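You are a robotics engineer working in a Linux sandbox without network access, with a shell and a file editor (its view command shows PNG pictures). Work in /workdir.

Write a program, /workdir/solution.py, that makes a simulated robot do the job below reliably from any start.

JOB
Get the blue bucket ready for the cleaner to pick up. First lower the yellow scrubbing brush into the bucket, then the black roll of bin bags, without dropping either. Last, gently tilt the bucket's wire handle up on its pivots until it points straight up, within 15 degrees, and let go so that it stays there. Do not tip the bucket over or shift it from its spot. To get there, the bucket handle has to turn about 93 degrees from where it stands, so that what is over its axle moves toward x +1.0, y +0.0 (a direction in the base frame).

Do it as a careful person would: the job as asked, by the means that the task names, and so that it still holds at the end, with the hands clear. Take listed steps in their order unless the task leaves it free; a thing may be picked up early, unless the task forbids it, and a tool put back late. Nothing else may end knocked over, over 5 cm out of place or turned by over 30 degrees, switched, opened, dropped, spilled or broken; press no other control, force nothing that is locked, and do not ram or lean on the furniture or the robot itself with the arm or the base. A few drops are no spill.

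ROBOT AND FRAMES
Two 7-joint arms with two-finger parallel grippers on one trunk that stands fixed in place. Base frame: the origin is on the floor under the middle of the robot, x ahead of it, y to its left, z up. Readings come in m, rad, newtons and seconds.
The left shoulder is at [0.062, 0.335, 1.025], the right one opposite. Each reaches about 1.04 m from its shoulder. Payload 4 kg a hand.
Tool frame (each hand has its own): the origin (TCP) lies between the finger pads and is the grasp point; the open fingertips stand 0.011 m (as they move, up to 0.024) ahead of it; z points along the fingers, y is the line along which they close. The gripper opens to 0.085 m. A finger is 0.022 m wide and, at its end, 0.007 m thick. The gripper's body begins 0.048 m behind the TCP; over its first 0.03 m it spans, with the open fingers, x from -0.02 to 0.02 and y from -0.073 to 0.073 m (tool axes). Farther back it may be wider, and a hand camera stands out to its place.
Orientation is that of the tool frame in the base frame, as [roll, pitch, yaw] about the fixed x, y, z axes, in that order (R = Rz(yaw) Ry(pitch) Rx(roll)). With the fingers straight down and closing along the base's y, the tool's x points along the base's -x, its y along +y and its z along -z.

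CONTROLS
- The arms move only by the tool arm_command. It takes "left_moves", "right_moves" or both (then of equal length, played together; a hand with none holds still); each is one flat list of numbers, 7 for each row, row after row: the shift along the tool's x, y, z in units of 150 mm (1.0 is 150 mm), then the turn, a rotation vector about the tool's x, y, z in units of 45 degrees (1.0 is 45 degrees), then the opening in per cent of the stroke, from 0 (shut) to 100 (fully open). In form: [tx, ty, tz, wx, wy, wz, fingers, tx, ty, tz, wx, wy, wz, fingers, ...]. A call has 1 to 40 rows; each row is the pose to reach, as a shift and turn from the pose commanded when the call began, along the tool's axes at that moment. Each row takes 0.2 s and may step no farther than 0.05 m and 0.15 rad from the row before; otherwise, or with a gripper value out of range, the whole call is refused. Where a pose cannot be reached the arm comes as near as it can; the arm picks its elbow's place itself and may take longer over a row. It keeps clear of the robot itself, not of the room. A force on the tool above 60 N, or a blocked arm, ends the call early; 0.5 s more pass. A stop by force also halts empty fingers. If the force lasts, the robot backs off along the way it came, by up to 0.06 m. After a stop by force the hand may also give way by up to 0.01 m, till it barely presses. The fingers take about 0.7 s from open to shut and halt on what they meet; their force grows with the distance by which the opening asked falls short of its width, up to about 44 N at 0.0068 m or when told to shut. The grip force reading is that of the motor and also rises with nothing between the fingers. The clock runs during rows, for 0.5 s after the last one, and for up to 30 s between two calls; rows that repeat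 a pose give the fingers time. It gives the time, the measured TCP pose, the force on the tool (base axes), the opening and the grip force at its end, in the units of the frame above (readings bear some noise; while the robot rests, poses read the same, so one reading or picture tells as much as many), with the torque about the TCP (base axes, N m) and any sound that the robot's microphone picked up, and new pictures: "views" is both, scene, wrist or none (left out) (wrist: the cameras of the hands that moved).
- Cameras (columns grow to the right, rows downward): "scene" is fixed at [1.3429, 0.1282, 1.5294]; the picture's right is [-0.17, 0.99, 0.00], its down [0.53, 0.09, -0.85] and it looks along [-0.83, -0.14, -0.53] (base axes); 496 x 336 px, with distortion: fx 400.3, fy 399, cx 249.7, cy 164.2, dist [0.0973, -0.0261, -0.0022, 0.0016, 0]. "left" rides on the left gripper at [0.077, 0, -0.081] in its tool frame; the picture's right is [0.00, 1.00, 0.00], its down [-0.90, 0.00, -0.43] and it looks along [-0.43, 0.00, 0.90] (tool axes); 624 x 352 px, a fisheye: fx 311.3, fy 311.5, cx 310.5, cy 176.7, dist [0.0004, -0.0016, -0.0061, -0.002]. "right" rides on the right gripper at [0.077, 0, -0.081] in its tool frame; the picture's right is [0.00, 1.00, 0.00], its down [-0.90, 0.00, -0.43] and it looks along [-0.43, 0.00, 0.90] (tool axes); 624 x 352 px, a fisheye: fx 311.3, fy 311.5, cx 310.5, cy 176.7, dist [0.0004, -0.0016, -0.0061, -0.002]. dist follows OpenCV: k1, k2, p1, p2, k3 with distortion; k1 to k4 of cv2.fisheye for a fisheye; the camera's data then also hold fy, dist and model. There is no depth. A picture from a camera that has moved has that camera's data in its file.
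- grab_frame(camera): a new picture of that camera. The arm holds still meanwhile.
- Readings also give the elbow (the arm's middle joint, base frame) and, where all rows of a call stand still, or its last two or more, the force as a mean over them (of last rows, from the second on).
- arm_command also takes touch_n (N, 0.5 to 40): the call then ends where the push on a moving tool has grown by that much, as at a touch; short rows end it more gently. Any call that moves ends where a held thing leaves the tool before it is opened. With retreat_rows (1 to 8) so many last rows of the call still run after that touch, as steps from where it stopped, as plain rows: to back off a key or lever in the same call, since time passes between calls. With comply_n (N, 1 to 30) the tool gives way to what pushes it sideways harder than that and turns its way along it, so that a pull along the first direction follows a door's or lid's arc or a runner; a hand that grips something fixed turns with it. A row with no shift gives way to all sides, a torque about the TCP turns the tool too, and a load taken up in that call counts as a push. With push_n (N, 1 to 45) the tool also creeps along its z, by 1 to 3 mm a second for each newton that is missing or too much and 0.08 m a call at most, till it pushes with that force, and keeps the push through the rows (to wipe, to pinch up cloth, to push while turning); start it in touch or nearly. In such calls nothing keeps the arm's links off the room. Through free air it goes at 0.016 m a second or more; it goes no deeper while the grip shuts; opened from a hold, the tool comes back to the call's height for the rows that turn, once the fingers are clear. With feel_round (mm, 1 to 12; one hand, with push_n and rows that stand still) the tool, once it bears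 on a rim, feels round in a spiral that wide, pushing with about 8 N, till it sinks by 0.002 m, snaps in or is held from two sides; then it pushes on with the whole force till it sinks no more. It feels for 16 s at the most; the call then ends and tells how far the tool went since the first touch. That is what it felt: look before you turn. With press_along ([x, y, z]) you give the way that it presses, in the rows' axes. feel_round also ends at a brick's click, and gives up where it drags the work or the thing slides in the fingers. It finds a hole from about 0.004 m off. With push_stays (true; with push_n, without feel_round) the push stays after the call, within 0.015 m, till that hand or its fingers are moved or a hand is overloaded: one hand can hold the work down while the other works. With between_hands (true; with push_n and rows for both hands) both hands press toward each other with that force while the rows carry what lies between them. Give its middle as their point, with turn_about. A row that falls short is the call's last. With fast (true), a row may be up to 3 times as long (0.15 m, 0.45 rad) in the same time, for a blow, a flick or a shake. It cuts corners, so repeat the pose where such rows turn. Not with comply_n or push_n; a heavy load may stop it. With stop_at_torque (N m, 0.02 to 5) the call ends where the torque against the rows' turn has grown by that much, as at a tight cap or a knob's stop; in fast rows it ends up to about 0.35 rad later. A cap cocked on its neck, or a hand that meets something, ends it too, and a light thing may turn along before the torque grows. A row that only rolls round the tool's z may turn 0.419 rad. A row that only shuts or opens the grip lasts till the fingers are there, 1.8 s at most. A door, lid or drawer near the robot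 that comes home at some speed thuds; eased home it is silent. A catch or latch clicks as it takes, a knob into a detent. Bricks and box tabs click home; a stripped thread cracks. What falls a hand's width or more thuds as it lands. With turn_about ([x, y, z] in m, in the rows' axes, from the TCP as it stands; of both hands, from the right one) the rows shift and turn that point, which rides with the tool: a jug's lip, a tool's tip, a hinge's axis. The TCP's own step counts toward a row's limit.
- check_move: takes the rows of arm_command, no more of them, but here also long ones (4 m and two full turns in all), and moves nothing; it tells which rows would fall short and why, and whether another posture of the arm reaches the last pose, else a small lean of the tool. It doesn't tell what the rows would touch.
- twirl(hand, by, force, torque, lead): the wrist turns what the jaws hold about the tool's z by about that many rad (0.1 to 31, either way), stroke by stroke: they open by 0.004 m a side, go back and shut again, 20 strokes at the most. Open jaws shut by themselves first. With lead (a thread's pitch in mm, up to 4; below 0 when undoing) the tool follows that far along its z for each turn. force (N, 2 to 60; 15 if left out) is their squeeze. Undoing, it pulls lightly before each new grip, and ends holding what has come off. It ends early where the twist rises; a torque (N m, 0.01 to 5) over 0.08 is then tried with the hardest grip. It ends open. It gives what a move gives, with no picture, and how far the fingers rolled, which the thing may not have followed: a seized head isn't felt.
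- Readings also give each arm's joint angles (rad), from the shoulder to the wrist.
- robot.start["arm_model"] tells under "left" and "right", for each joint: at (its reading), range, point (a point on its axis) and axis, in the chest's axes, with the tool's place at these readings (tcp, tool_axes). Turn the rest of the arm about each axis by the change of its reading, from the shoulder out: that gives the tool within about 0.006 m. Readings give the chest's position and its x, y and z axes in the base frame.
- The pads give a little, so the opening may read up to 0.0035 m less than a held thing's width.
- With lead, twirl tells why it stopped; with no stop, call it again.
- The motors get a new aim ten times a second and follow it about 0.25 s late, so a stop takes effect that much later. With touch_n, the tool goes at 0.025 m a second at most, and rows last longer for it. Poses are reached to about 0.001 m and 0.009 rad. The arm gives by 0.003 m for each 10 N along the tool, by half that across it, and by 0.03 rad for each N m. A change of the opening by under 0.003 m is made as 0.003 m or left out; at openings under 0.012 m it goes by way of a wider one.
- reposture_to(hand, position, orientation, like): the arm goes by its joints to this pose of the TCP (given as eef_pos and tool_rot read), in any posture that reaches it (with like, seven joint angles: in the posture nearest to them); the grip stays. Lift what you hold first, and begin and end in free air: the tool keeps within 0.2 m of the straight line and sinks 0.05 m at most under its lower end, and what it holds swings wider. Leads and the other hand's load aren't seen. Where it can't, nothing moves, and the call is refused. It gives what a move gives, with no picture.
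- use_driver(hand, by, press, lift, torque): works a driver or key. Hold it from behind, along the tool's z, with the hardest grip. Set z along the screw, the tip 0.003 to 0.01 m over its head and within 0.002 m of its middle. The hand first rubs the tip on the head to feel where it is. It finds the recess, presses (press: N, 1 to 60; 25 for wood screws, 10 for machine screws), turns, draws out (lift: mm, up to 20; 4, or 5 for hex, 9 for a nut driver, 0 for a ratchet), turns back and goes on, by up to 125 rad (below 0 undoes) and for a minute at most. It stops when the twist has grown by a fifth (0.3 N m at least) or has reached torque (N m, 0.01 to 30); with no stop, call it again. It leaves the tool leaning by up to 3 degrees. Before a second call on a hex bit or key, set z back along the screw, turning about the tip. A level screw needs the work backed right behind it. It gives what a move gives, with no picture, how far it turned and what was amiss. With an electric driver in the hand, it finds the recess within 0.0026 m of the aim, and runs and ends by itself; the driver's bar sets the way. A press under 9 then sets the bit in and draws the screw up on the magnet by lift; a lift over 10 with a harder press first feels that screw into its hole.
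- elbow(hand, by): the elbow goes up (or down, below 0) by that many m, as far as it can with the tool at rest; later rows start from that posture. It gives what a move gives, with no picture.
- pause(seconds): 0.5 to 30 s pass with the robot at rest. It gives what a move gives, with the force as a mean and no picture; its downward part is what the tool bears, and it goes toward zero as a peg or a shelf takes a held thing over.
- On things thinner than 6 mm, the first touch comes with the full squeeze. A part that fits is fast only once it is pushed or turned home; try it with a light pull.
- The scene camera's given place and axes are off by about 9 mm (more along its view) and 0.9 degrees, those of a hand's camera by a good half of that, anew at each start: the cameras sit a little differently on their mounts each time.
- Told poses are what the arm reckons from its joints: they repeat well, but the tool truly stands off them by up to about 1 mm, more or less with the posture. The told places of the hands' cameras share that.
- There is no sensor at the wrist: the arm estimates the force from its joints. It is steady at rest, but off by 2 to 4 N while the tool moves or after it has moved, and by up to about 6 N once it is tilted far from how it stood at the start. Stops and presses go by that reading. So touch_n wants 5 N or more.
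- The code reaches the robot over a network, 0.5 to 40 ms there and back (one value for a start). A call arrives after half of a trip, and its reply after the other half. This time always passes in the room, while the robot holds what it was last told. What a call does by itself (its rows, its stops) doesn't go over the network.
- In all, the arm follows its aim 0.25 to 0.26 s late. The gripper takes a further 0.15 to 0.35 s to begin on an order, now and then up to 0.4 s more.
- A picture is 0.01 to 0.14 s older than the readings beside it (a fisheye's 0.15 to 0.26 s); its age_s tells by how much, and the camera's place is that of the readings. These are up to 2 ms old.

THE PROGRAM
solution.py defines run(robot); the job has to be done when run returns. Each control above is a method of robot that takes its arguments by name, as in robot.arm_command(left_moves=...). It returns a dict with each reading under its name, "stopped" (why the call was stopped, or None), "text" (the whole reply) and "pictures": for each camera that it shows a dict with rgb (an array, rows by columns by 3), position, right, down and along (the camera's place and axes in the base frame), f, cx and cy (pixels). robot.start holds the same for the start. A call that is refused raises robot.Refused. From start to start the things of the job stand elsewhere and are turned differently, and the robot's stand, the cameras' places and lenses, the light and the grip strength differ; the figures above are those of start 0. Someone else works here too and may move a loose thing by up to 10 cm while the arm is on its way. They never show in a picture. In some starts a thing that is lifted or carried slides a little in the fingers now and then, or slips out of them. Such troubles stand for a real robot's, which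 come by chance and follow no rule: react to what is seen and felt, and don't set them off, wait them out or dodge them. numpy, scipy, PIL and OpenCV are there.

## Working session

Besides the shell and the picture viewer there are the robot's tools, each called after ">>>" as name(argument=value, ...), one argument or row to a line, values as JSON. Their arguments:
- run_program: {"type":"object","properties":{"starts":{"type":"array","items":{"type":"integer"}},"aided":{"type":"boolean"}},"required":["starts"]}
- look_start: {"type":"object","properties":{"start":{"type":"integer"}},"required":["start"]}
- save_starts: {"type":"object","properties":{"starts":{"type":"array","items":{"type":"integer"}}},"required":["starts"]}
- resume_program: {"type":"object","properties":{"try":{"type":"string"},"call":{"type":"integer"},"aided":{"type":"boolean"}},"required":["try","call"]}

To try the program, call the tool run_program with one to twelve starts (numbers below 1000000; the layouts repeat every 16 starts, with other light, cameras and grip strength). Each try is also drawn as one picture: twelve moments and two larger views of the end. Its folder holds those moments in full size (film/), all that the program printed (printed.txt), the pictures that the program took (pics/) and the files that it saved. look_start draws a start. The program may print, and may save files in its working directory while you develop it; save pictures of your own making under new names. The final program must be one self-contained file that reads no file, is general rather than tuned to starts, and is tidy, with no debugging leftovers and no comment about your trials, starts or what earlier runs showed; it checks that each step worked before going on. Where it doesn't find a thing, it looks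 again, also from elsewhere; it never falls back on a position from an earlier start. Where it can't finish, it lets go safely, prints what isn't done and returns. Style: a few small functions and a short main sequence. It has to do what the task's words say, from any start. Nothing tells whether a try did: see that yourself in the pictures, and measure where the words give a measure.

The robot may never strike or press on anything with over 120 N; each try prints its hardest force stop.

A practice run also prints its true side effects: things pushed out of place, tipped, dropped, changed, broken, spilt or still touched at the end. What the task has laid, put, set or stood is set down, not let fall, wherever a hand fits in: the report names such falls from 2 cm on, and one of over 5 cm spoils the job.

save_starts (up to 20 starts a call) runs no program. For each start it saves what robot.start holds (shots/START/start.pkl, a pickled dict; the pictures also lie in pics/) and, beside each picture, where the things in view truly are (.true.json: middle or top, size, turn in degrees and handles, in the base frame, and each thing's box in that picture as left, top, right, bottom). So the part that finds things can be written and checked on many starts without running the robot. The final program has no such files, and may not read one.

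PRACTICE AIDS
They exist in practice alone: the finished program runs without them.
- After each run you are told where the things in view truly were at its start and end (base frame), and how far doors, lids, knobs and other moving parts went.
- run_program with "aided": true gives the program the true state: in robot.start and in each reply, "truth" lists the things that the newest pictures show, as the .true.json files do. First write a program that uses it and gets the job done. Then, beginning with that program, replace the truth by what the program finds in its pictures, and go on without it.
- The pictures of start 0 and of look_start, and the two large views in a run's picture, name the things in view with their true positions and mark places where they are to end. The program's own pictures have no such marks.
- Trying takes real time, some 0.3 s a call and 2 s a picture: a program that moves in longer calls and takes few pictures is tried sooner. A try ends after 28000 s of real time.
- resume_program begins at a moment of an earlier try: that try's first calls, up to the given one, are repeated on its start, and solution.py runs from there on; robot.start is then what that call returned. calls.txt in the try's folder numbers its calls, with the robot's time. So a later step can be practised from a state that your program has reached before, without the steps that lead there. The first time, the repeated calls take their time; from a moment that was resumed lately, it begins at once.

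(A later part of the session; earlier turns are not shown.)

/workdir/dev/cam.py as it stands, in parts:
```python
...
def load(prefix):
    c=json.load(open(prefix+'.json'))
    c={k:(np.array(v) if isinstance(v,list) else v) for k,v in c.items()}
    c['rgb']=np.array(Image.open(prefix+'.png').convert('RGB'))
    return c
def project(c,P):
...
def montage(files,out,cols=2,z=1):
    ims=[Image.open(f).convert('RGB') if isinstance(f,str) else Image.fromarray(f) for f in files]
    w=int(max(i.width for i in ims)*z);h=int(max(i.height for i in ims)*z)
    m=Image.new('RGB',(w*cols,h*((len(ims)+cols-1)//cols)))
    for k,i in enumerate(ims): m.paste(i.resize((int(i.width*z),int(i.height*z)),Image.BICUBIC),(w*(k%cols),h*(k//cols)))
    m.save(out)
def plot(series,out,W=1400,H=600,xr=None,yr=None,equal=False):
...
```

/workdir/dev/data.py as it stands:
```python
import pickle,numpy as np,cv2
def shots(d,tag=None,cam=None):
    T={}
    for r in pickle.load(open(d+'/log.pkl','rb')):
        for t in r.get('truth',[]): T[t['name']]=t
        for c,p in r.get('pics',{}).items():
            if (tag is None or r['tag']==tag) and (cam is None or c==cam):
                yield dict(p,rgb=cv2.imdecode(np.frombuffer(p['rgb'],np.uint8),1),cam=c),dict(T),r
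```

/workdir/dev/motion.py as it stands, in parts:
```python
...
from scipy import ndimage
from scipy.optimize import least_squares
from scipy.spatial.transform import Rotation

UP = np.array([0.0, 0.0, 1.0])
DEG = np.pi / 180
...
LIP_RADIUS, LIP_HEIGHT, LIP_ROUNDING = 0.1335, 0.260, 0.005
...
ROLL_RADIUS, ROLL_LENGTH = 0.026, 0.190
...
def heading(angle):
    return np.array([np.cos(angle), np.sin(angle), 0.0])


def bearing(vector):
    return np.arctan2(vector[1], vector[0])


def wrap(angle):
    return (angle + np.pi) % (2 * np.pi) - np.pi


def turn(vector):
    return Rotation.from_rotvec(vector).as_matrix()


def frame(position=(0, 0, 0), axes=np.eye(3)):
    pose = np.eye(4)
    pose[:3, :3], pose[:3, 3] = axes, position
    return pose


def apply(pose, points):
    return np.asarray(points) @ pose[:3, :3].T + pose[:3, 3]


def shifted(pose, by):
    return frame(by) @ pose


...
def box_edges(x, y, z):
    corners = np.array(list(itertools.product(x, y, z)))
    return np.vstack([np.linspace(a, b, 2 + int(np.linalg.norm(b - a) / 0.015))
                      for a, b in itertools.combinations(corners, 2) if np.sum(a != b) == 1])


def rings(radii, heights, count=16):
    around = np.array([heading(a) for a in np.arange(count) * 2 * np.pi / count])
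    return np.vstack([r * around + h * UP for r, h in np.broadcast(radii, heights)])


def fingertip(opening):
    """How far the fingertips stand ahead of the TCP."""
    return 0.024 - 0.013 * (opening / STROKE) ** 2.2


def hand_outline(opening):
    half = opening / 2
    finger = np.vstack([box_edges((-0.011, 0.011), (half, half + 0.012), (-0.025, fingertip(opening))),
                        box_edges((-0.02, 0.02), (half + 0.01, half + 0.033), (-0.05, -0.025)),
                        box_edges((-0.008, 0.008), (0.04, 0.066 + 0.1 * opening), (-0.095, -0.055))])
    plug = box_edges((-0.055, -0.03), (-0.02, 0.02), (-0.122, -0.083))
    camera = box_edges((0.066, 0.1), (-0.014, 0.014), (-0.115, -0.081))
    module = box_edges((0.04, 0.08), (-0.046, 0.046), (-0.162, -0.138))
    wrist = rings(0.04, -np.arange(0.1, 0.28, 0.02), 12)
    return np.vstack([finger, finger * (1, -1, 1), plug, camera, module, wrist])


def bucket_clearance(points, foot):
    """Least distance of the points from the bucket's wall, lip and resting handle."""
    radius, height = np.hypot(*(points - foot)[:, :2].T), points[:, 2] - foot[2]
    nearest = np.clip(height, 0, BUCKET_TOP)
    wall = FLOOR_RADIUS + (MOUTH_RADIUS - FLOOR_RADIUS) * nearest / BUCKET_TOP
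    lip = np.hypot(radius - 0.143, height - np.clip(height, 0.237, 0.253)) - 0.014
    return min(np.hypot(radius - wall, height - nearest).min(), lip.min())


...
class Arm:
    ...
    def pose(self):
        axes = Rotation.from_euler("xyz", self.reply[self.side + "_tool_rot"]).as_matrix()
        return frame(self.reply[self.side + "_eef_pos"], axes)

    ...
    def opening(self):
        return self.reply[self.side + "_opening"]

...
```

View /workdir/pics/m_scene.png

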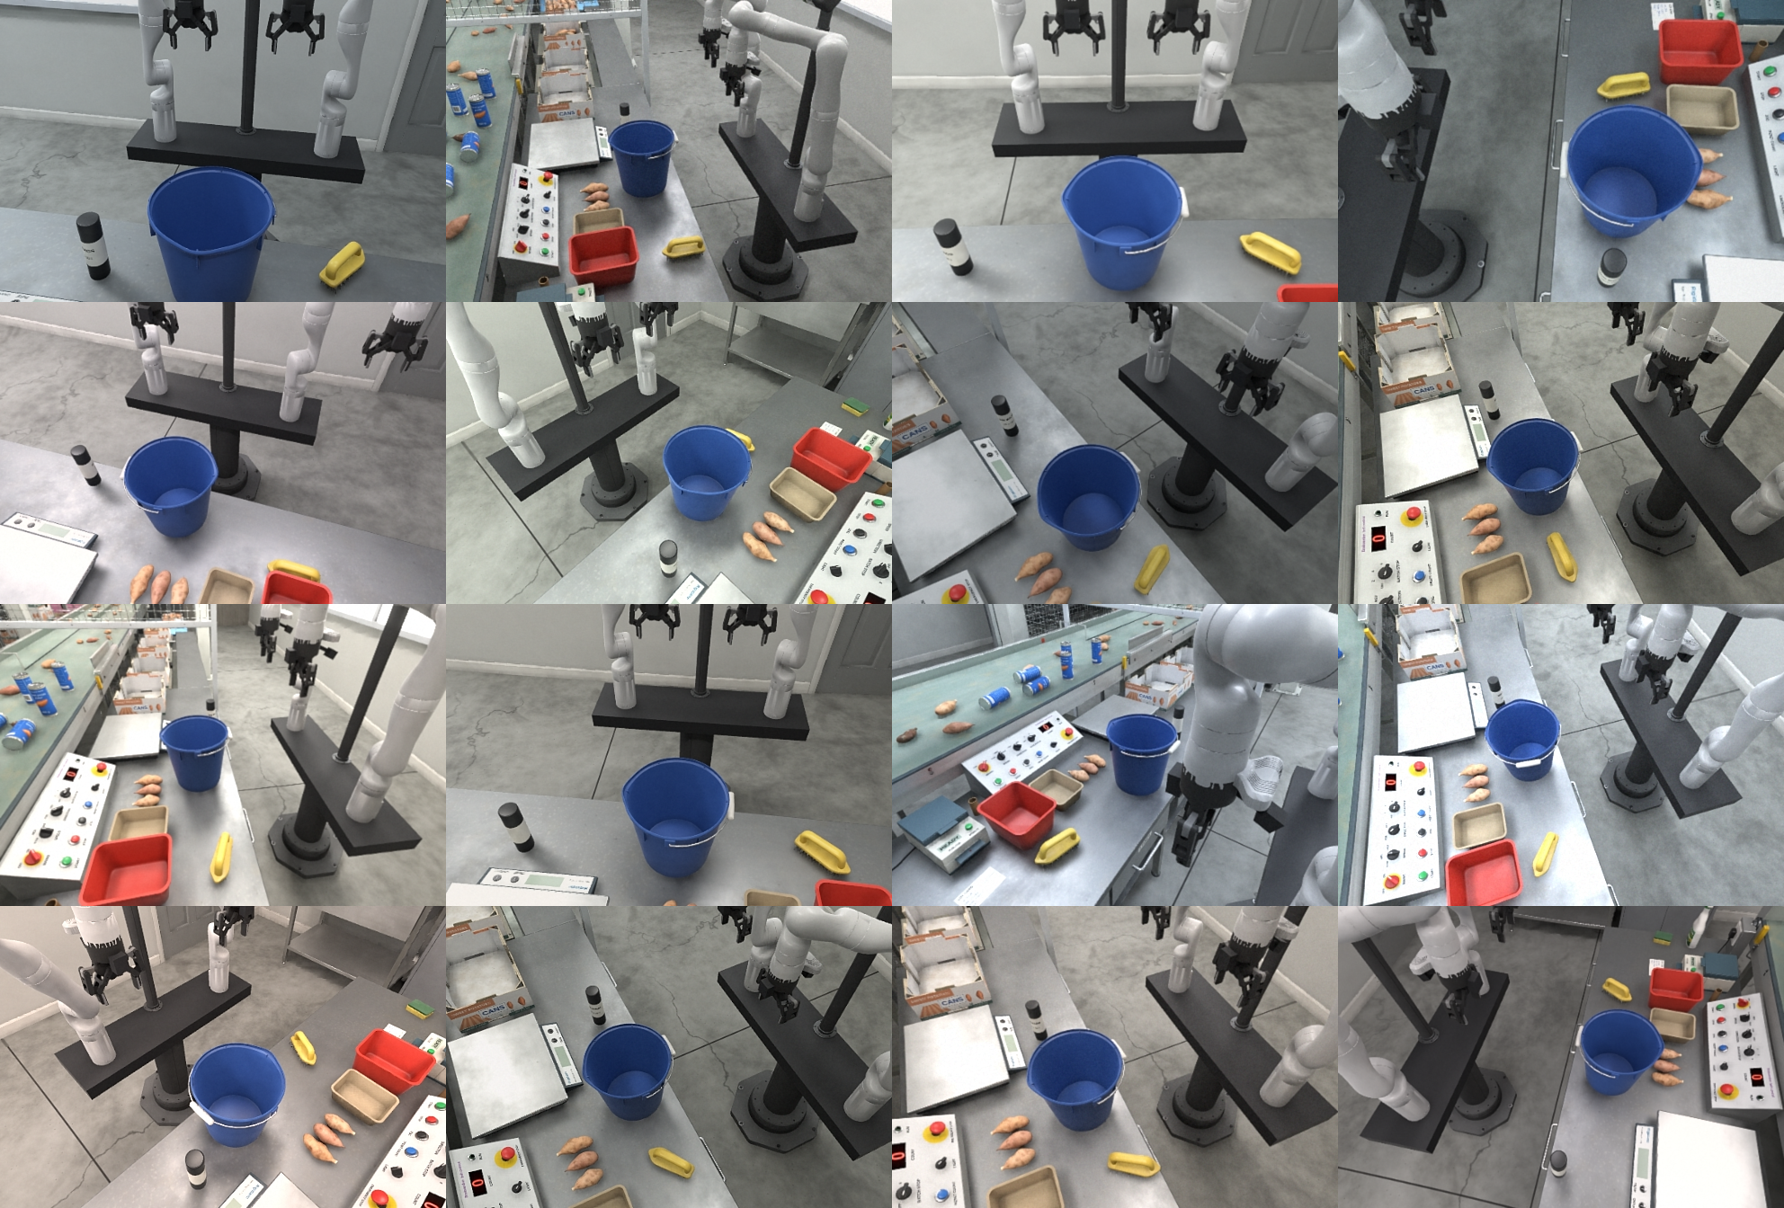

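View /workdir/pics/m_a.png

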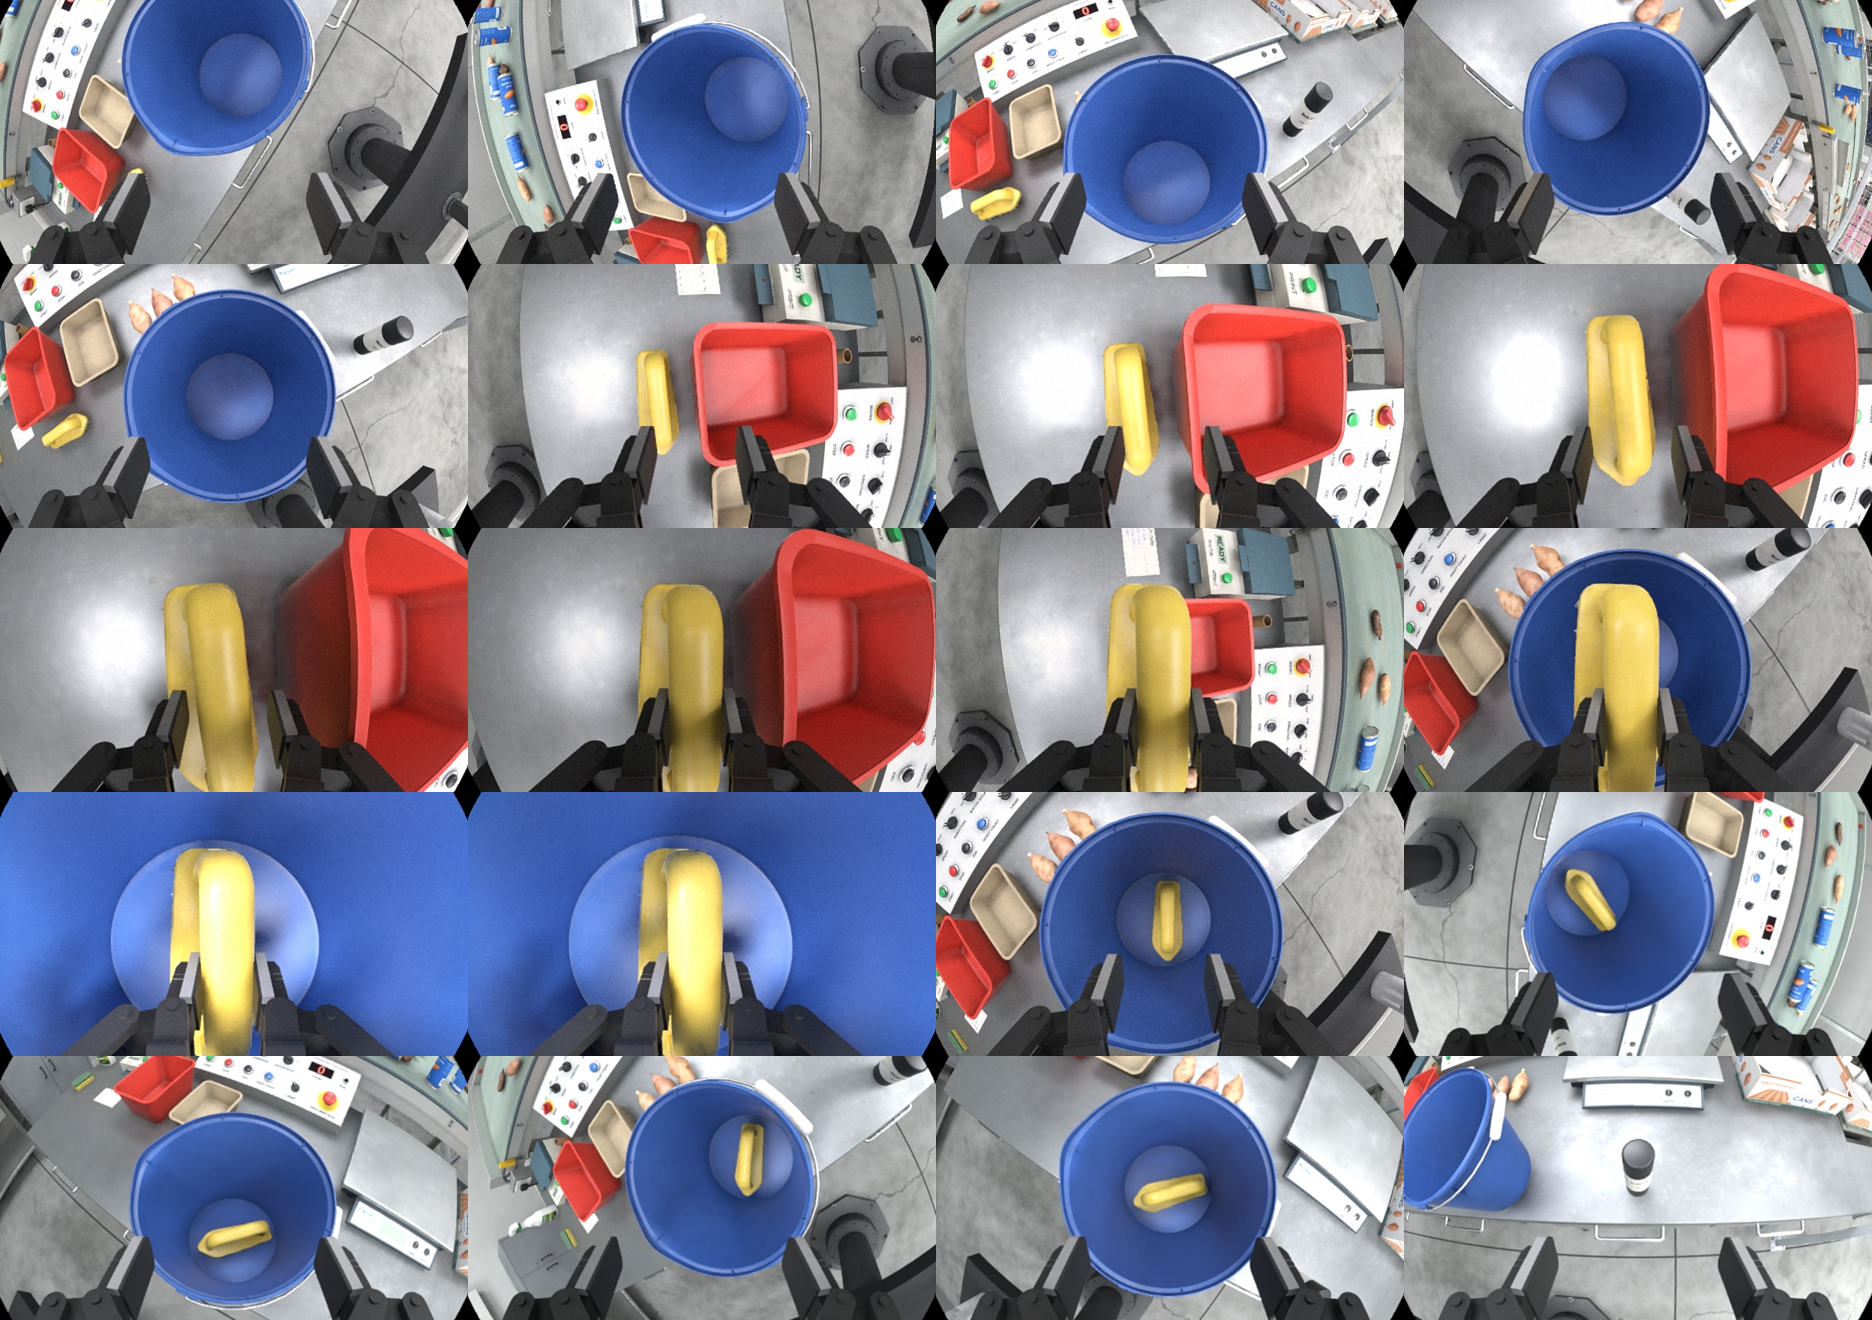

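View /workdir/pics/m_b.png

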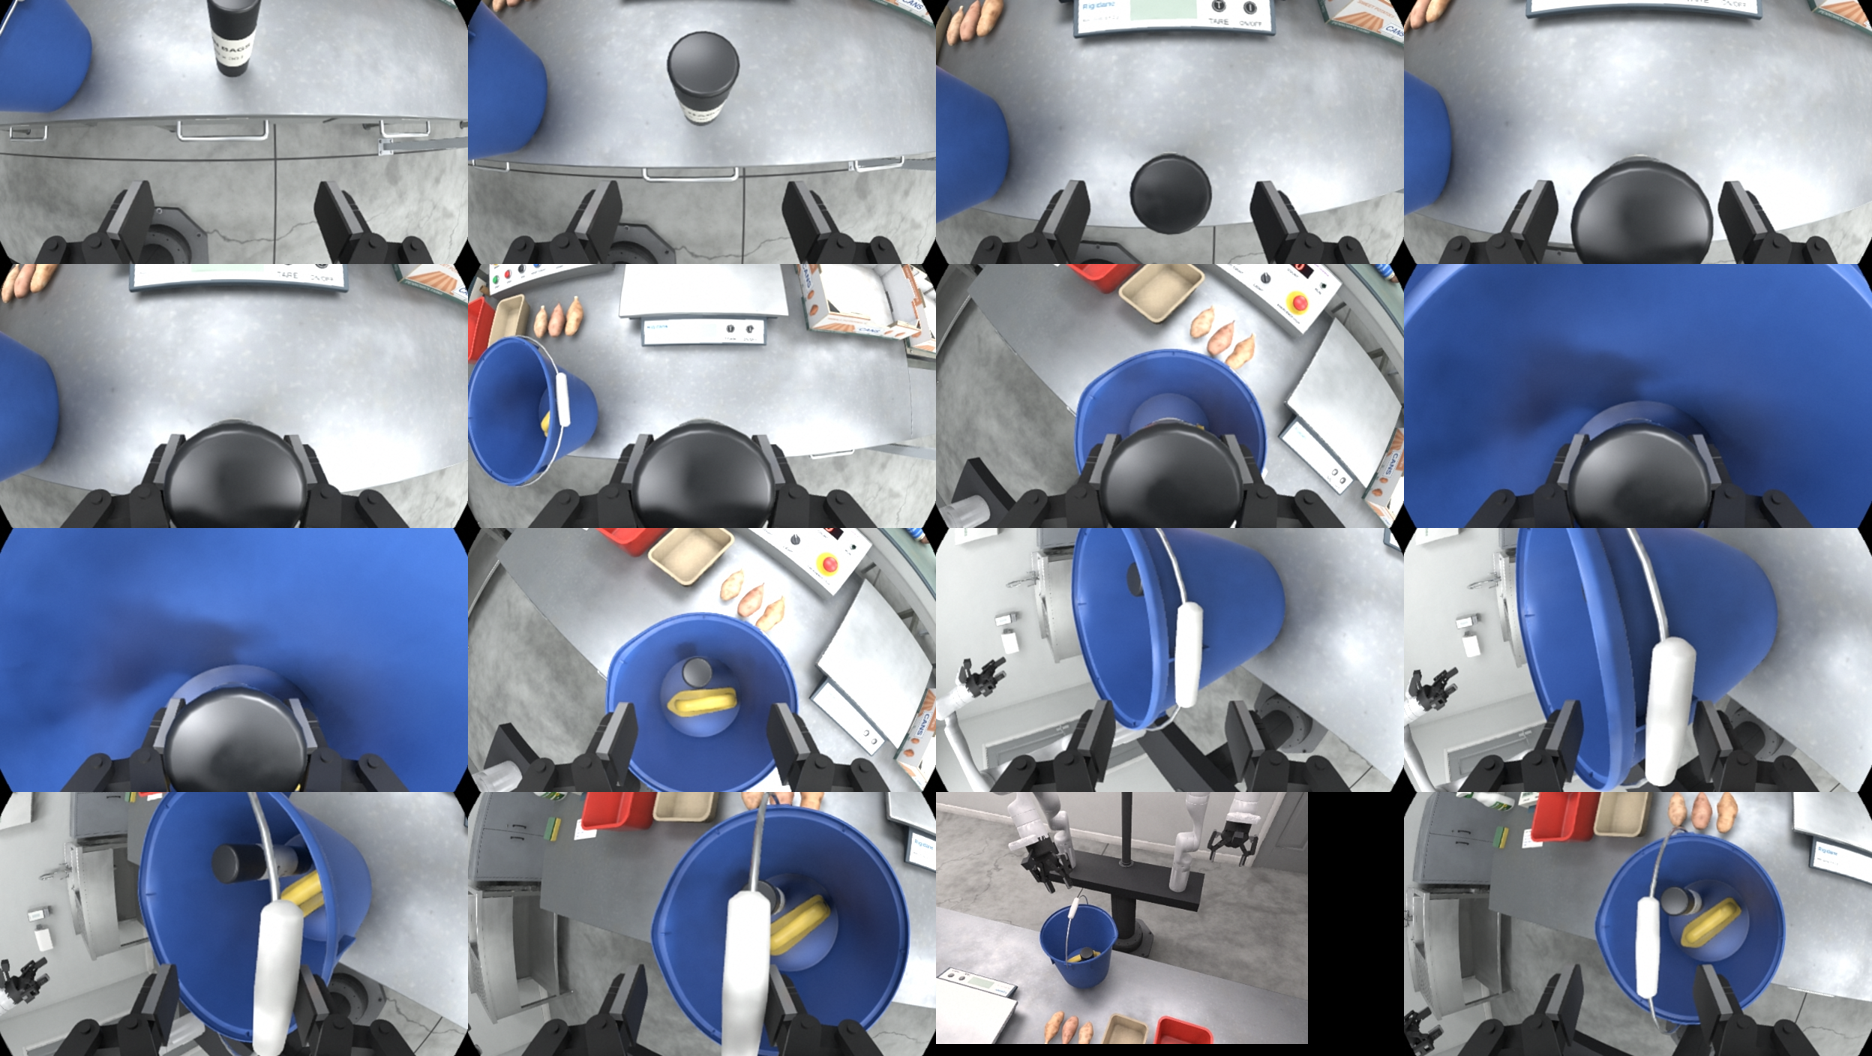

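```bash
cd /workdir/dev; python3 - <<'E'
import pickle,glob,json,numpy as np
for s in range(20):
    st=pickle.load(open(f'../shots/{s}/start.pkl','rb'))
    print(s,[(c,p.get('model'),round(p['f']),p['rgb'].shape[:2],np.round(p.get('dist'),3).tolist()) for c,p in st['pictures'].items() if c!='right'])
print(open('../shots/4/pics/000_scene.true.json').read()[:2500])
from cam import *
montage([f'../shots/{s}/pics/000_{c}.png' for s in (0,4,10,15) for c in ('left','right')],'../pics/z.png',4,0.6)
from data import *
ims=[]
for d in ['005_start2','006_start7','006_start12']:
    for p,t,r in list(shots('../runs/'+d,'surveyL'))[1:5]:
        u=project(p,np.array(t['scrubbing brush']['centre']))[0].astype(int)
        im=np.pad(p['rgb'],((300,300),(300,300),(0,0)))
        if 0<u[0]<624 and 0<u[1]<352: ims.append(im[u[1]+240:u[1]+360,u[0]+240:u[0]+360])
montage(ims,'../pics/z2.png',5,3)
E
```

```text
0 [('scene', 'radial', 400, (336, 496), [0.097, -0.026, -0.002, 0.002, 0.0]), ('left', 'fisheye', 311, (352, 624), [0.0, -0.002, -0.006, -0.002])]
1 [('scene', 'radial', 455, (336, 496), [0.097, -0.026, -0.002, 0.002, 0.0]), ('left', 'fisheye', 311, (352, 624), [0.0, -0.002, -0.006, -0.002])]
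2 [('scene', 'radial', 448, (336, 496), [0.097, -0.026, -0.002, 0.002, 0.0]), ('left', 'fisheye', 311, (352, 624), [0.0, -0.002, -0.006, -0.002])]
3 [('scene', 'radial', 440, (336, 496), [0.097, -0.026, -0.002, 0.002, 0.0]), ('left', 'fisheye', 311, (352, 624), [0.0, -0.002, -0.006, -0.002])]
4 [('scene', 'radial', 362, (336, 496), [0.097, -0.026, -0.002, 0.002, 0.0]), ('left', 'fisheye', 311, (352, 624), [0.0, -0.002, -0.006, -0.002])]
5 [('scene', 'radial', 301, (336, 496), [0.097, -0.026, -0.002, 0.002, 0.0]), ('left', 'fisheye', 311, (352, 624), [0.0, -0.002, -0.006, -0.002])]
6 [('scene', 'radial', 366, (336, 496), [0.097, -0.026, -0.002, 0.002, 0.0]), ('left', 'fisheye', 311, (352, 624), [0.0, -0.002, -0.006, -0.002])]
7 [('scene', 'radial', 333, (336, 496), [0.097, -0.026, -0.002, 0.002, 0.0]), ('left', 'fisheye', 311, (352, 624), [0.0, -0.002, -0.006, -0.002])]
8 [('scene', 'radial', 275, (336, 496), [0.097, -0.026, -0.002, 0.002, 0.0]), ('left', 'fisheye', 311, (352, 624), [0.0, -0.002, -0.006, -0.002])]
9 [('scene', 'radial', 405, (336, 496), [0.097, -0.026, -0.002, 0.002, 0.0]), ('left', 'fisheye', 311, (352, 624), [0.0, -0.002, -0.006, -0.002])]
10 [('scene', 'radial', 330, (336, 496), [0.097, -0.026, -0.002, 0.002, 0.0]), ('left', 'fisheye', 311, (352, 624), [0.0, -0.002, -0.006, -0.002])]
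11 [('scene', 'radial', 303, (336, 496), [0.097, -0.026, -0.002, 0.002, 0.0]), ('left', 'fisheye', 311, (352, 624), [0.0, -0.002, -0.006, -0.002])]
12 [('scene', 'radial', 329, (336, 496), [0.097, -0.026, -0.002, 0.002, 0.0]), ('left', 'fisheye', 311, (352, 624), [0.0, -0.002, -0.006, -0.002])]
13 [('scene', 'radial', 453, (336, 496), [0.097, -0.026, -0.002, 0.002, 0.0]), ('left', 'fisheye', 311, (352, 624), [0.0, -0.002, -0.006, -0.002])]
14 [('scene', 'radial', 338, (336, 496), [0.097, -0.026, -0.002, 0.002, 0.0]), ('left', 'fisheye', 311, (352, 624), [0.0, -0.002, -0.006, -0.002])]
15 [('scene', 'radial', 317, (336, 496), [0.097, -0.026, -0.002, 0.002, 0.0]), ('left', 'fisheye', 311, (352, 624), [0.0, -0.002, -0.006, -0.002])]
16 [('scene', 'radial', 366, (336, 496), [0.097, -0.026, -0.002, 0.002, 0.0]), ('left', 'fisheye', 311, (352, 624), [0.0, -0.002, -0.006, -0.002])]
17 [('scene', 'radial', 321, (336, 496), [0.097, -0.026, -0.002, 0.002, 0.0]), ('left', 'fisheye', 311, (352, 624), [0.0, -0.002, -0.006, -0.002])]
18 [('scene', 'radial', 385, (336, 496), [0.097, -0.026, -0.002, 0.002, 0.0]), ('left', 'fisheye', 311, (352, 624), [0.0, -0.002, -0.006, -0.002])]
19 [('scene', 'radial', 455, (336, 496), [0.097, -0.026, -0.002, 0.002, 0.0]), ('left', 'fisheye', 311, (352, 624), [0.0, -0.002, -0.006, -0.002])]
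{"time_s": 0.0, "things": [{"name": "scrubbing brush", "centre": [0.786, 0.458, 0.762], "size": [0.163, 0.063, 0.084], "yaw": -90.0, "tilt": 0, "foot_top_z": [0.72, 0.804], "handles": [[0.786, 0.468, 0.795]], "box": [297, 286, 356, 313]}, {"name": "bucket", "centre": [0.672, 0.026, 0.852], "size": [0.28, 0.276, 0.265], "yaw": 8.0, "tilt": 0, "foot_top_z": [0.72, 0.985], "box": [138, 149, 242, 263]}, {"name": "banded roll of bin bags", "centre": [0.638, -0.346, 0.815], "size": [0.052, 0.052, 0.19], "yaw": -110.0, "tilt": 0, "foot_top_z": [0.72, 0.91], "box": [78, 159, 113, 205]}, {"name": "bucket handle", "centre": [0.691, -0.106, 0.958], "handles": [[0.693, -0.118, 0.957]], "moves": "turns", "axis": [0.99, 0.14, 0.0], "pivot": [0.672, 0.026, 0.965], "now": 93.0, "shut_open": [93.0, -93.0], "box": [133, 172, 177, 235]}]}
```

View /workdir/pics/z.png

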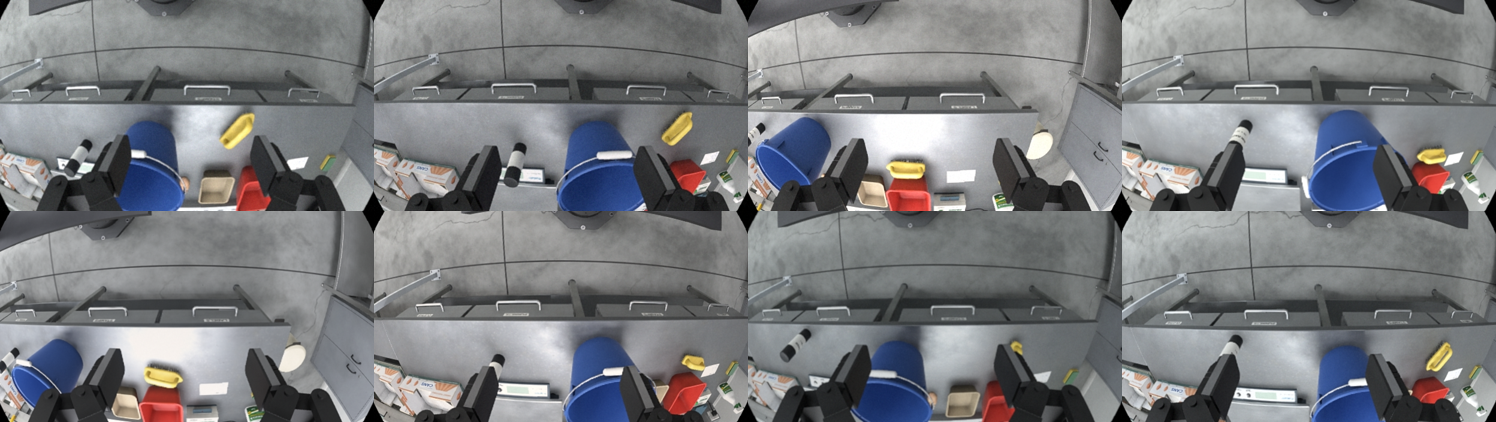

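View /workdir/pics/z2.png

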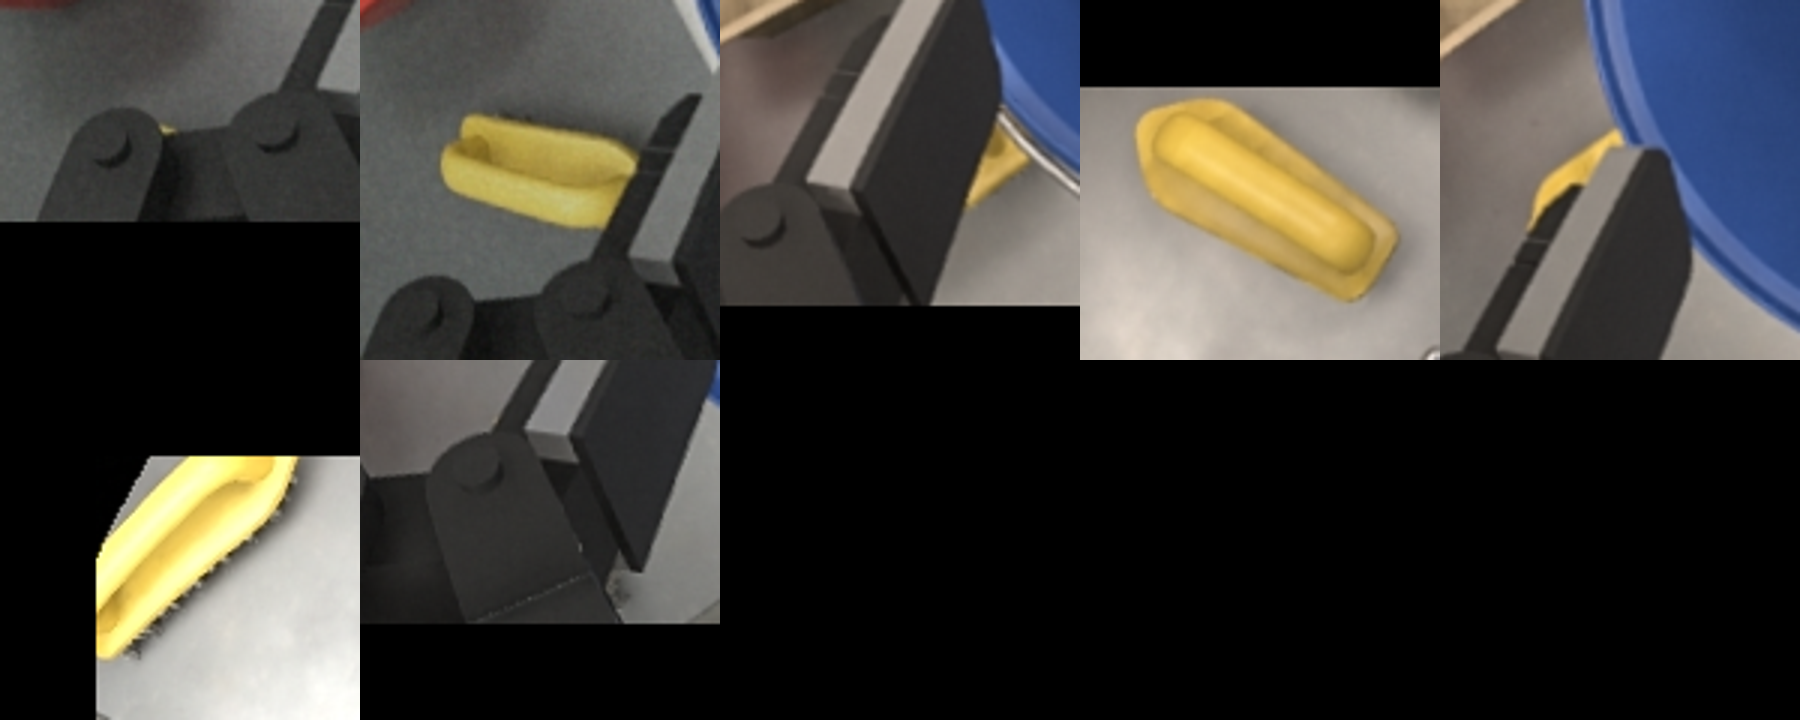

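```bash
cd /workdir/dev; python3 - <<'E'
s=open('motion.py').read()
s=s.replace("from scipy.optimize import least_squares\n","from scipy.spatial import ConvexHull\n")
a=s.index("def hand_outline"); b=s.index("def bucket_clearance")
s=s[:a]+'''def finger_parts(opening):
    half = opening / 2
    finger = [box_edges((-0.011, 0.011), (half, half + 0.012), (-0.025, fingertip(opening))),
              box_edges((-0.02, 0.02), (half + 0.002, half + 0.033), (-0.05, -0.022)),
              box_edges((-0.012, 0.012), (0, 0.066 + 0.1 * opening), (-0.095, -0.05))]
    return finger + [part * (1, -1, 1) for part in finger]


def hand_outline(opening):
    plug = box_edges((-0.055, -0.03), (-0.02, 0.02), (-0.122, -0.083))
    camera = box_edges((0.066, 0.1), (-0.014, 0.014), (-0.115, -0.081))
    module = box_edges((0.04, 0.08), (-0.046, 0.046), (-0.162, -0.138))
    wrist = rings(0.04, -np.arange(0.1, 0.28, 0.02), 12)
    return np.vstack([*finger_parts(opening), plug, camera, module, wrist])


'''+s[b:]
open('motion.py','w').write(s)
E
cat > vision.py <<'E'


# ---------------------------------------------------------------- vision

def nudge(six):
    return frame(six[:3], turn(six[3:]))


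class Picture:
    """A camera's picture as maps of how blue, yellow, black and white each pixel is."""

    def __init__(self, data, arm=None):
        self.told = frame(data["position"], np.transpose([data["right"], data["down"], data["along"]]))
        self.mount = arm.mount if arm else np.zeros(6)
        self.focal, self.middle = np.array([data["f"], data.get("fy", data["f"])]), np.array([data["cx"], data["cy"]])
        fisheye, terms = data.get("model") == "fisheye", np.array(data.get("dist", np.zeros(5)))
        self.angles = np.linspace(0, 1.5 if fisheye else 1.0, 600)
        plain, terms = (self.angles, terms[:4]) if fisheye else (np.tan(self.angles), terms[[0, 1, 4]])
        self.radii = np.maximum.accumulate(plain * np.polyval([*terms[::-1], 1], plain ** 2))
        rgb = cv2.GaussianBlur(data["rgb"].astype(np.float32), (0, 0), 0.7)
        red, green, blue = rgb.transpose(2, 0, 1)
        most, least = rgb.max(axis=2), rgb.min(axis=2)
        self.maps = {"blue": np.clip((blue - red) / (most + 20) / 0.3 - 0.3, 0, 1),
                     "yellow": np.clip((green - blue - np.abs(red - green)) / (most + 30) / 0.25 - 0.2, 0, 1),
                     "black": -0.8 * np.log(most + 20),
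                     "white": least / 160}
        hidden = np.zeros(most.shape, np.uint8)
        if fisheye:
            rows, columns = np.indices(most.shape)
            hidden[np.hypot(columns - self.middle[0], rows - self.middle[1]) > 0.99 * data["f"]] = 1
        for part in finger_parts(arm.opening) if arm else []:
            cv2.fillConvexPoly(hidden, cv2.convexHull(np.int32(self.project(apply(arm.pose, part)))), 1)
        for values in self.maps.values():
            values[ndimage.binary_dilation(hidden, iterations=4)] = np.nan

    @property
    def place(self):
        return self.told @ nudge(self.mount)

    def project(self, points, place=None):
        local = apply(np.linalg.inv(self.place if place is None else place), points)
        aside = np.linalg.norm(local[..., :2], axis=-1, keepdims=True) + 1e-9
        radius = np.interp(np.arctan2(aside, local[..., 2:]), self.angles, self.radii)
        return self.middle + self.focal * local[..., :2] * radius / aside

    def ray(self, pixel):
        flat = (pixel - self.middle) / self.focal
        angle = np.interp(np.linalg.norm(flat), self.radii, self.angles)
        return self.place[:3, :3] @ (np.sin(angle) * heading(bearing(flat)) + np.cos(angle) * UP)

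    def read(self, colour, pixels):
        return ndimage.map_coordinates(self.maps[colour], np.moveaxis(pixels, -1, 0)[::-1], order=1, cval=np.nan)

    def silhouette(self, parts, spacing=4):
        """Points on the outline of convex parts, and the outward directions there in the picture."""
        local = [apply(np.linalg.inv(self.place), part) for part in parts]
        hulls = [ConvexHull(part[:, :2] / np.maximum(part[:, 2:], 0.01), qhull_options="QJ") for part in local]
        points, ahead = [], []
        for part, hull in zip(parts, hulls):
            loop = np.append(hull.vertices, hull.vertices[0])
            marks = np.append(0, np.cumsum(np.linalg.norm(np.diff(self.project(part[loop]), axis=0), axis=1)))
            at = np.arange(0, marks[-1], spacing)
            here, beyond = (np.transpose([np.interp(at + d, marks, c, period=marks[-1]) for c in part[loop].T])
                            for d in (0, 1))
            flat = apply(np.linalg.inv(self.place), here)
            flat /= np.maximum(flat[:, 2:], 0.01)
            free = np.ones(len(at), bool)
            for other in hulls:
                free &= (flat @ other.equations.T).max(axis=1) > -0.002
            points.append(here[free])
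            ahead.append(beyond[free])
        points = np.vstack(points)
        along = self.project(np.vstack(ahead)) - self.project(points)
        return points, along[:, ::-1] * (1, -1) / (np.linalg.norm(along, axis=1, keepdims=True) + 1e-9)

    def edges(self, thing, pose, span):
        """For the visible outline points, how many pixels outward the thing's colour really ends."""
        points, normals = self.silhouette([apply(pose, part) for part in thing.parts])
        steps = np.arange(-span - 3, span + 3.1, 0.5)
        profile = self.read(thing.colour, self.project(points)[:, None] + steps[:, None] * normals[:, None])
        drop = sum((profile[:, 6 - k:len(steps) - 6 - k] - profile[:, 6 + k:len(steps) - 6 + k]) / 3 for k in (1, 3, 6))
        seen = ~np.isnan(drop[:, 2 * span])
        drop, steps = np.nan_to_num(drop[seen]), steps[6:-6]
        best = np.argmax(drop * (1 - 0.4 * np.abs(steps) / span), axis=1)
        offsets = np.where(drop[np.arange(len(best)), best] > 0.2, steps[best], np.inf)
        return points[seen], normals[seen], offsets, len(points)


def match(thing, pose, pictures, within=2):
    """The share of the thing's outline that the pictures bear out."""
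    found = [picture.edges(thing, pose, 2 * within + 2)[2:] for picture in pictures]
    offsets, total = np.concatenate([f[0] for f in found]), sum(f[1] for f in found)
    return np.sum(np.abs(offsets) <= within) / max(len(offsets), 0.5 * total, 1)


def refine(thing, pose, pictures, doubt, mount_doubt=np.zeros(6), spans=(24, 24, 16, 16, 10, 10, 6, 6, 4, 4)):
    """Pulls the outline onto the pictures' edges. The doubts tell how far pose and camera mount may be off."""
    scale, state, mount = np.append(doubt, mount_doubt), np.zeros(12), pictures[0].mount
    first, centre = mount.copy(), frame(apply(pose, thing.middle))

    def change(state):
        return centre @ nudge(state[:6] * scale[:6]) @ np.linalg.inv(centre)

    for span in spans:
        stiffness, pull = np.eye(12), -state
        for picture in pictures:
            points, normals, offsets, _ = picture.edges(thing, change(state) @ pose, span)
            found = np.isfinite(offsets)
            points, normals, offsets = apply(np.linalg.inv(change(state)), points[found]), normals[found], offsets[found]
            trials = [picture.project(apply(change(s), points), picture.told @ nudge(first + s[6:] * scale[6:]))
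                      for s in state + np.vstack([np.zeros(12), 0.01 * np.eye(12)])]
            slopes = np.sum((trials[1:] - trials[0]) * normals, axis=2) / 0.01
            weights = 0.25 / (1 + (4 * offsets / span) ** 2)
            stiffness, pull = stiffness + slopes * weights @ slopes.T, pull + slopes @ (weights * offsets)
        state += np.linalg.solve(stiffness, pull)
        mount[:] = first + state[6:] * scale[6:]
    return change(state) @ pose


class Thing:
    def __init__(self, name, colour, parts):
        self.name, self.colour, self.parts = name, colour, parts
        self.points = np.vstack(parts)
        self.middle = (self.points.min(axis=0) + self.points.max(axis=0)) / 2


def make_bucket():
    tube = np.arange(-90, 91, 45) * DEG
    lip = rings(LIP_RADIUS + LIP_ROUNDING * np.cos(tube), LIP_HEIGHT + LIP_ROUNDING * np.sin(tube), 72)
    spout = np.cos(np.clip(np.arctan2(lip[:, 1], lip[:, 0]) / (30 * DEG), -1, 1) * np.pi / 2) ** 2
    lip[:, :2] *= 1 + 0.076 * spout[:, None]
    return Thing("bucket", "blue", [lip, rings([0.102, 0.13], [0, 0.255], 48)])


def make_brush():
    side = np.array([[-0.081, 0.02], [-0.077, 0.024], [0.038, 0.031], [0.06, 0.023], [0.081, 0.004]])
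    plate = np.array([[x, y * s, z] for x, y in side for s in (1, -1) for z in (0.024, 0.035)])
    section = rings(1, 0, 12)[:, [2, 0, 1]]
    bar = np.vstack([section * (0, 0.0125, 0.009) * size + (x, 0, z) for x, z, size in
                     [(-0.075, 0.062, 0.7), (-0.07, 0.07, 0.9), (-0.055, 0.075, 1), (0.035, 0.075, 1), (0.05, 0.07, 0.9), (0.058, 0.062, 0.7)]])
    posts = [rings(0.01, [0.035, 0.065], 8) + (x, 0, 0) for x in (-0.066, 0.05)]
    return Thing("brush", "yellow", [plate, bar, *posts])


BUCKET, BRUSH = make_bucket(), make_brush()
ROLL = Thing("roll of bin bags", "black", [rings(ROLL_RADIUS, [0, 0.06], 24), rings(ROLL_RADIUS, [0.13, ROLL_LENGTH], 24)])
E
cat > off.py <<'E'
exec(open('/workdir/dev/motion.py').read()+open('/workdir/dev/vision.py').read())
import pickle,glob,time
from data import shots
from cam import montage,plot
np.set_printoptions(precision=4,suppress=True,linewidth=200)
RUNS=sorted(glob.glob('/workdir/runs/006_*'))+['/workdir/runs/005_start%d'%k for k in (1,2,3,5,9)]
class FA:
    def __init__(s,r,side,mount):
        s.mount=mount; s.opening=r[side+'_opening']; s.pose=frame(r[side+'_eef_pos'],Rotation.from_euler('xyz',r[side+'_tool_rot']).as_matrix())
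def pics(d,tag,cam,mount):
    out=[]
    for p,t,r in shots(d,tag,cam):
        P=Picture(p,FA(r,cam,mount)); P.rgb=p['rgb']; P.truth=t; P.reply=r; P.tool=FA(r,cam,mount).pose; out.append(P)
    return out
def tpose(T,name):
    t=T[name]; return frame([*t['centre'][:2],t['foot_top_z'][0]],turn(t['yaw']*DEG*UP))
def tbucket(T):
    h=T['bucket handle']; p=np.array(h['pivot']); return frame([*p[:2],0.72],turn((bearing(h['axis'])+np.pi/2)*UP))
def draw(P,thing,pose,z=1,span=6):
    im=P.rgb.copy(); hid=np.isnan(P.maps['blue']); e=hid^ndimage.binary_erosion(hid); im[e]=(255,0,255)
    im=cv2.resize(im,None,fx=z,fy=z,interpolation=cv2.INTER_CUBIC)
    if pose is None: return im
    pts,n,o,_=P.edges(thing,pose,span)
    for u,oo in zip(P.project(pts),o): cv2.circle(im,tuple(np.int32((u+0.5)*z)),1,(0,255,0) if abs(oo)<=2 else (255,0,0),-1)
    return im
FREE=np.array([.03,.03,.03,0,0,0.3]); MOUNT=np.array([.005]*3+[.009]*3)
E
cat > t1.py <<'E'
from off import *
cal={}; ims=[]; ser=[]
for d in RUNS:
  for tag,cam in (('surveyL','left'),('surveyR','right')):
    m=np.zeros(6); Ps=pics(d,tag,cam,m)[-4:]
    if not Ps: continue
    T=tbucket(Ps[0].truth); t0=time.time()
    p=refine(BUCKET,shifted(T,[.01,-.01,.01]),Ps,FREE,MOUNT)
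    print(d[-11:],cam,np.round((p[:3,3]-T[:3,3])*1000,1),round(wrap(bearing(p[:3,0])-bearing(T[:3,0]))/DEG,1),round(match(BUCKET,p,Ps),2),np.round(m*1000,1),round(time.time()-t0,2))
    cal[d,cam]=m
    if len(ims)<4: ims+=[draw(P,BUCKET,p) for P in Ps]
    for P in Ps:
        pts,n,o,_=P.edges(BUCKET,p,8); l=apply(np.linalg.inv(p),pts); k=np.isfinite(o)
        ser.append((np.degrees(np.arctan2(l[k,1],l[k,0])),o[k]+np.random.uniform(-.25,.25,k.sum())))
pickle.dump(cal,open('cal.pkl','wb'))
montage(ims,'../pics/z.png',2,1.3); plot(ser[:60],'../pics/z2.png',H=400)
E
python3 t1.py
```

```text
006_start10 left [ 0.4 -1.5 -2.5] 1.1 0.97 [ 2.2 -0.3  0.4  1.8 -0.8  6.1] 0.08
006_start10 right [ 0.6  1.3 -2.9] 1.1 0.97 [-1.4 -9.4  4.5  2.6  2.9 -5.9] 0.08
006_start11 left [ 0.9 -1.1 -1.7] 1.7 0.97 [ 2.4 -1.4  8.4 -0.3  9.1  2.9] 0.08
006_start11 right [-1.8 -0.5  2. ] 1.4 0.98 [ 2.5 -0.6 -4.9 -3.5 -2.5 -1.7] 0.09
006_start12 left [-0.5  0.5 -0.8] -1.0 0.98 [ -1.9   1.3   4.3 -16.3   9.3  -1.4] 0.08
006_start12 right [ 0.9 -0.2 -0.5] -0.0 0.98 [  0.5   1.9   7.1  -2.1  -0.8 -10.9] 0.08
006_start13 left [ 1.1 -1.5 -1.5] 0.2 0.98 [-5.5 -1.3 10.6 -7.5  7.6 -4.7] 0.08
006_start13 right [ 0.6 -0.6 -0.3] 1.6 0.99 [ -2.1  -1.    2.   -4.6  13.4 -14.9] 0.08
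006_start14 left [-0.4  0.5  0.3] -0.4 0.99 [-1.  -0.3  4.4  3.9 12.1 -8.4] 0.08
006_start14 right [ 0.3  0.6 -0.1] 0.5 0.96 [-2.7  2.   3.7 -8.2 11.2  1.1] 0.08
006_start15 left [-1.4  0.  -0.3] 1.0 0.98 [-0.3  3.3 -0.4 -5.3  8.6 -2.7] 0.08
006_start15 right [-0.2  0.6  0.2] 1.8 0.99 [ 2.1 -2.3  5.3 -7.8 11.  -8.3] 0.09
/006_start4 left [ 1.3 -1.  -2. ] 0.4 0.99 [ 1.3 -0.4  4.8 -7.1 14.  -4. ] 0.08
/006_start4 right [ 0.  -1.7  0.1] -0.1 0.97 [ 0.8 -0.8  7.3  3.3  0.7 -9. ] 0.09
/006_start6 left [-0.2 -0.9 -0.4] 1.3 0.97 [ -5.8   2.9   4.3  -1.2  19.  -13.2] 0.09
/006_start6 right [-0.1  0.6  1. ] 0.7 0.99 [ 2.   0.5  5.1 -0.9  0.8 -2.1] 0.09
/006_start7 left [ 1.1 -1.  -2.5] 0.7 0.99 [ 0.9 -2.5  7.   5.5  8.1  0.9] 0.08
/006_start7 right [-1.2  0.3  1.6] 0.9 0.99 [ 0.1  1.   4.9 -6.1 11.9  8.3] 0.08
/006_start8 left [ 0.6 -2.  -3.5] 1.3 0.96 [-3.7 -2.  15.4 -3.  -5.8  7.6] 0.08
/006_start8 right [ 1.  -0.7  0.1] 0.9 0.99 [-3.4 -3.3  1.7 -8.4 -8.5  1.2] 0.09
/005_start1 left [ 2.3 -1.4 -2.1] 1.2 0.96 [-7.   0.5 -0.8 -1.6  3.8 -4.2] 0.09
/005_start1 right [ 2.   1.  -0.3] 1.2 0.97 [-7.9 -2.4  7.9  0.7 -2.  -3.9] 0.09
/005_start2 left [ 0.6 -0.8 -1.6] 2.2 0.98 [-1.9 -4.5  1.8 -7.8  0.4 -0.7] 0.09
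/005_start2 right [ 0.2  0.3 -0.9] 0.5 0.98 [-1.7  1.2  0.7 -4.7 -6.3 -0.1] 0.09
/005_start3 left [-0.3 -2.9 -2.2] 0.5 0.95 [ 0.7  1.6  6.5 -8.3 20.2 -4. ] 0.08
/005_start3 right [ 0.2 -0.   0.9] 1.0 0.99 [ -0.9   2.9   4.2 -10.    7.1  -1.2] 0.09
/005_start5 left [ 0.6 -1.   0.5] 2.0 0.98 [  0.8  -2.6   1.8 -12.6   3.6  -1.5] 0.08
/005_start5 right [-1.3  0.5  0.1] 1.2 0.98 [ 3.7 -1.4 -2.6 -6.2 -3.8 -8.1] 0.08
/005_start9 left [ 0.5 -0.2 -1.9] 1.9 0.96 [ 2.5 -1.5  0.9  0.5  1.5  3.7] 0.08
/005_start9 right [-0.2 -0.5  3.8] -0.0 0.98 [ 1.5 -1.2 -1.1 -2.9 -9.  -5.9] 0.08
```

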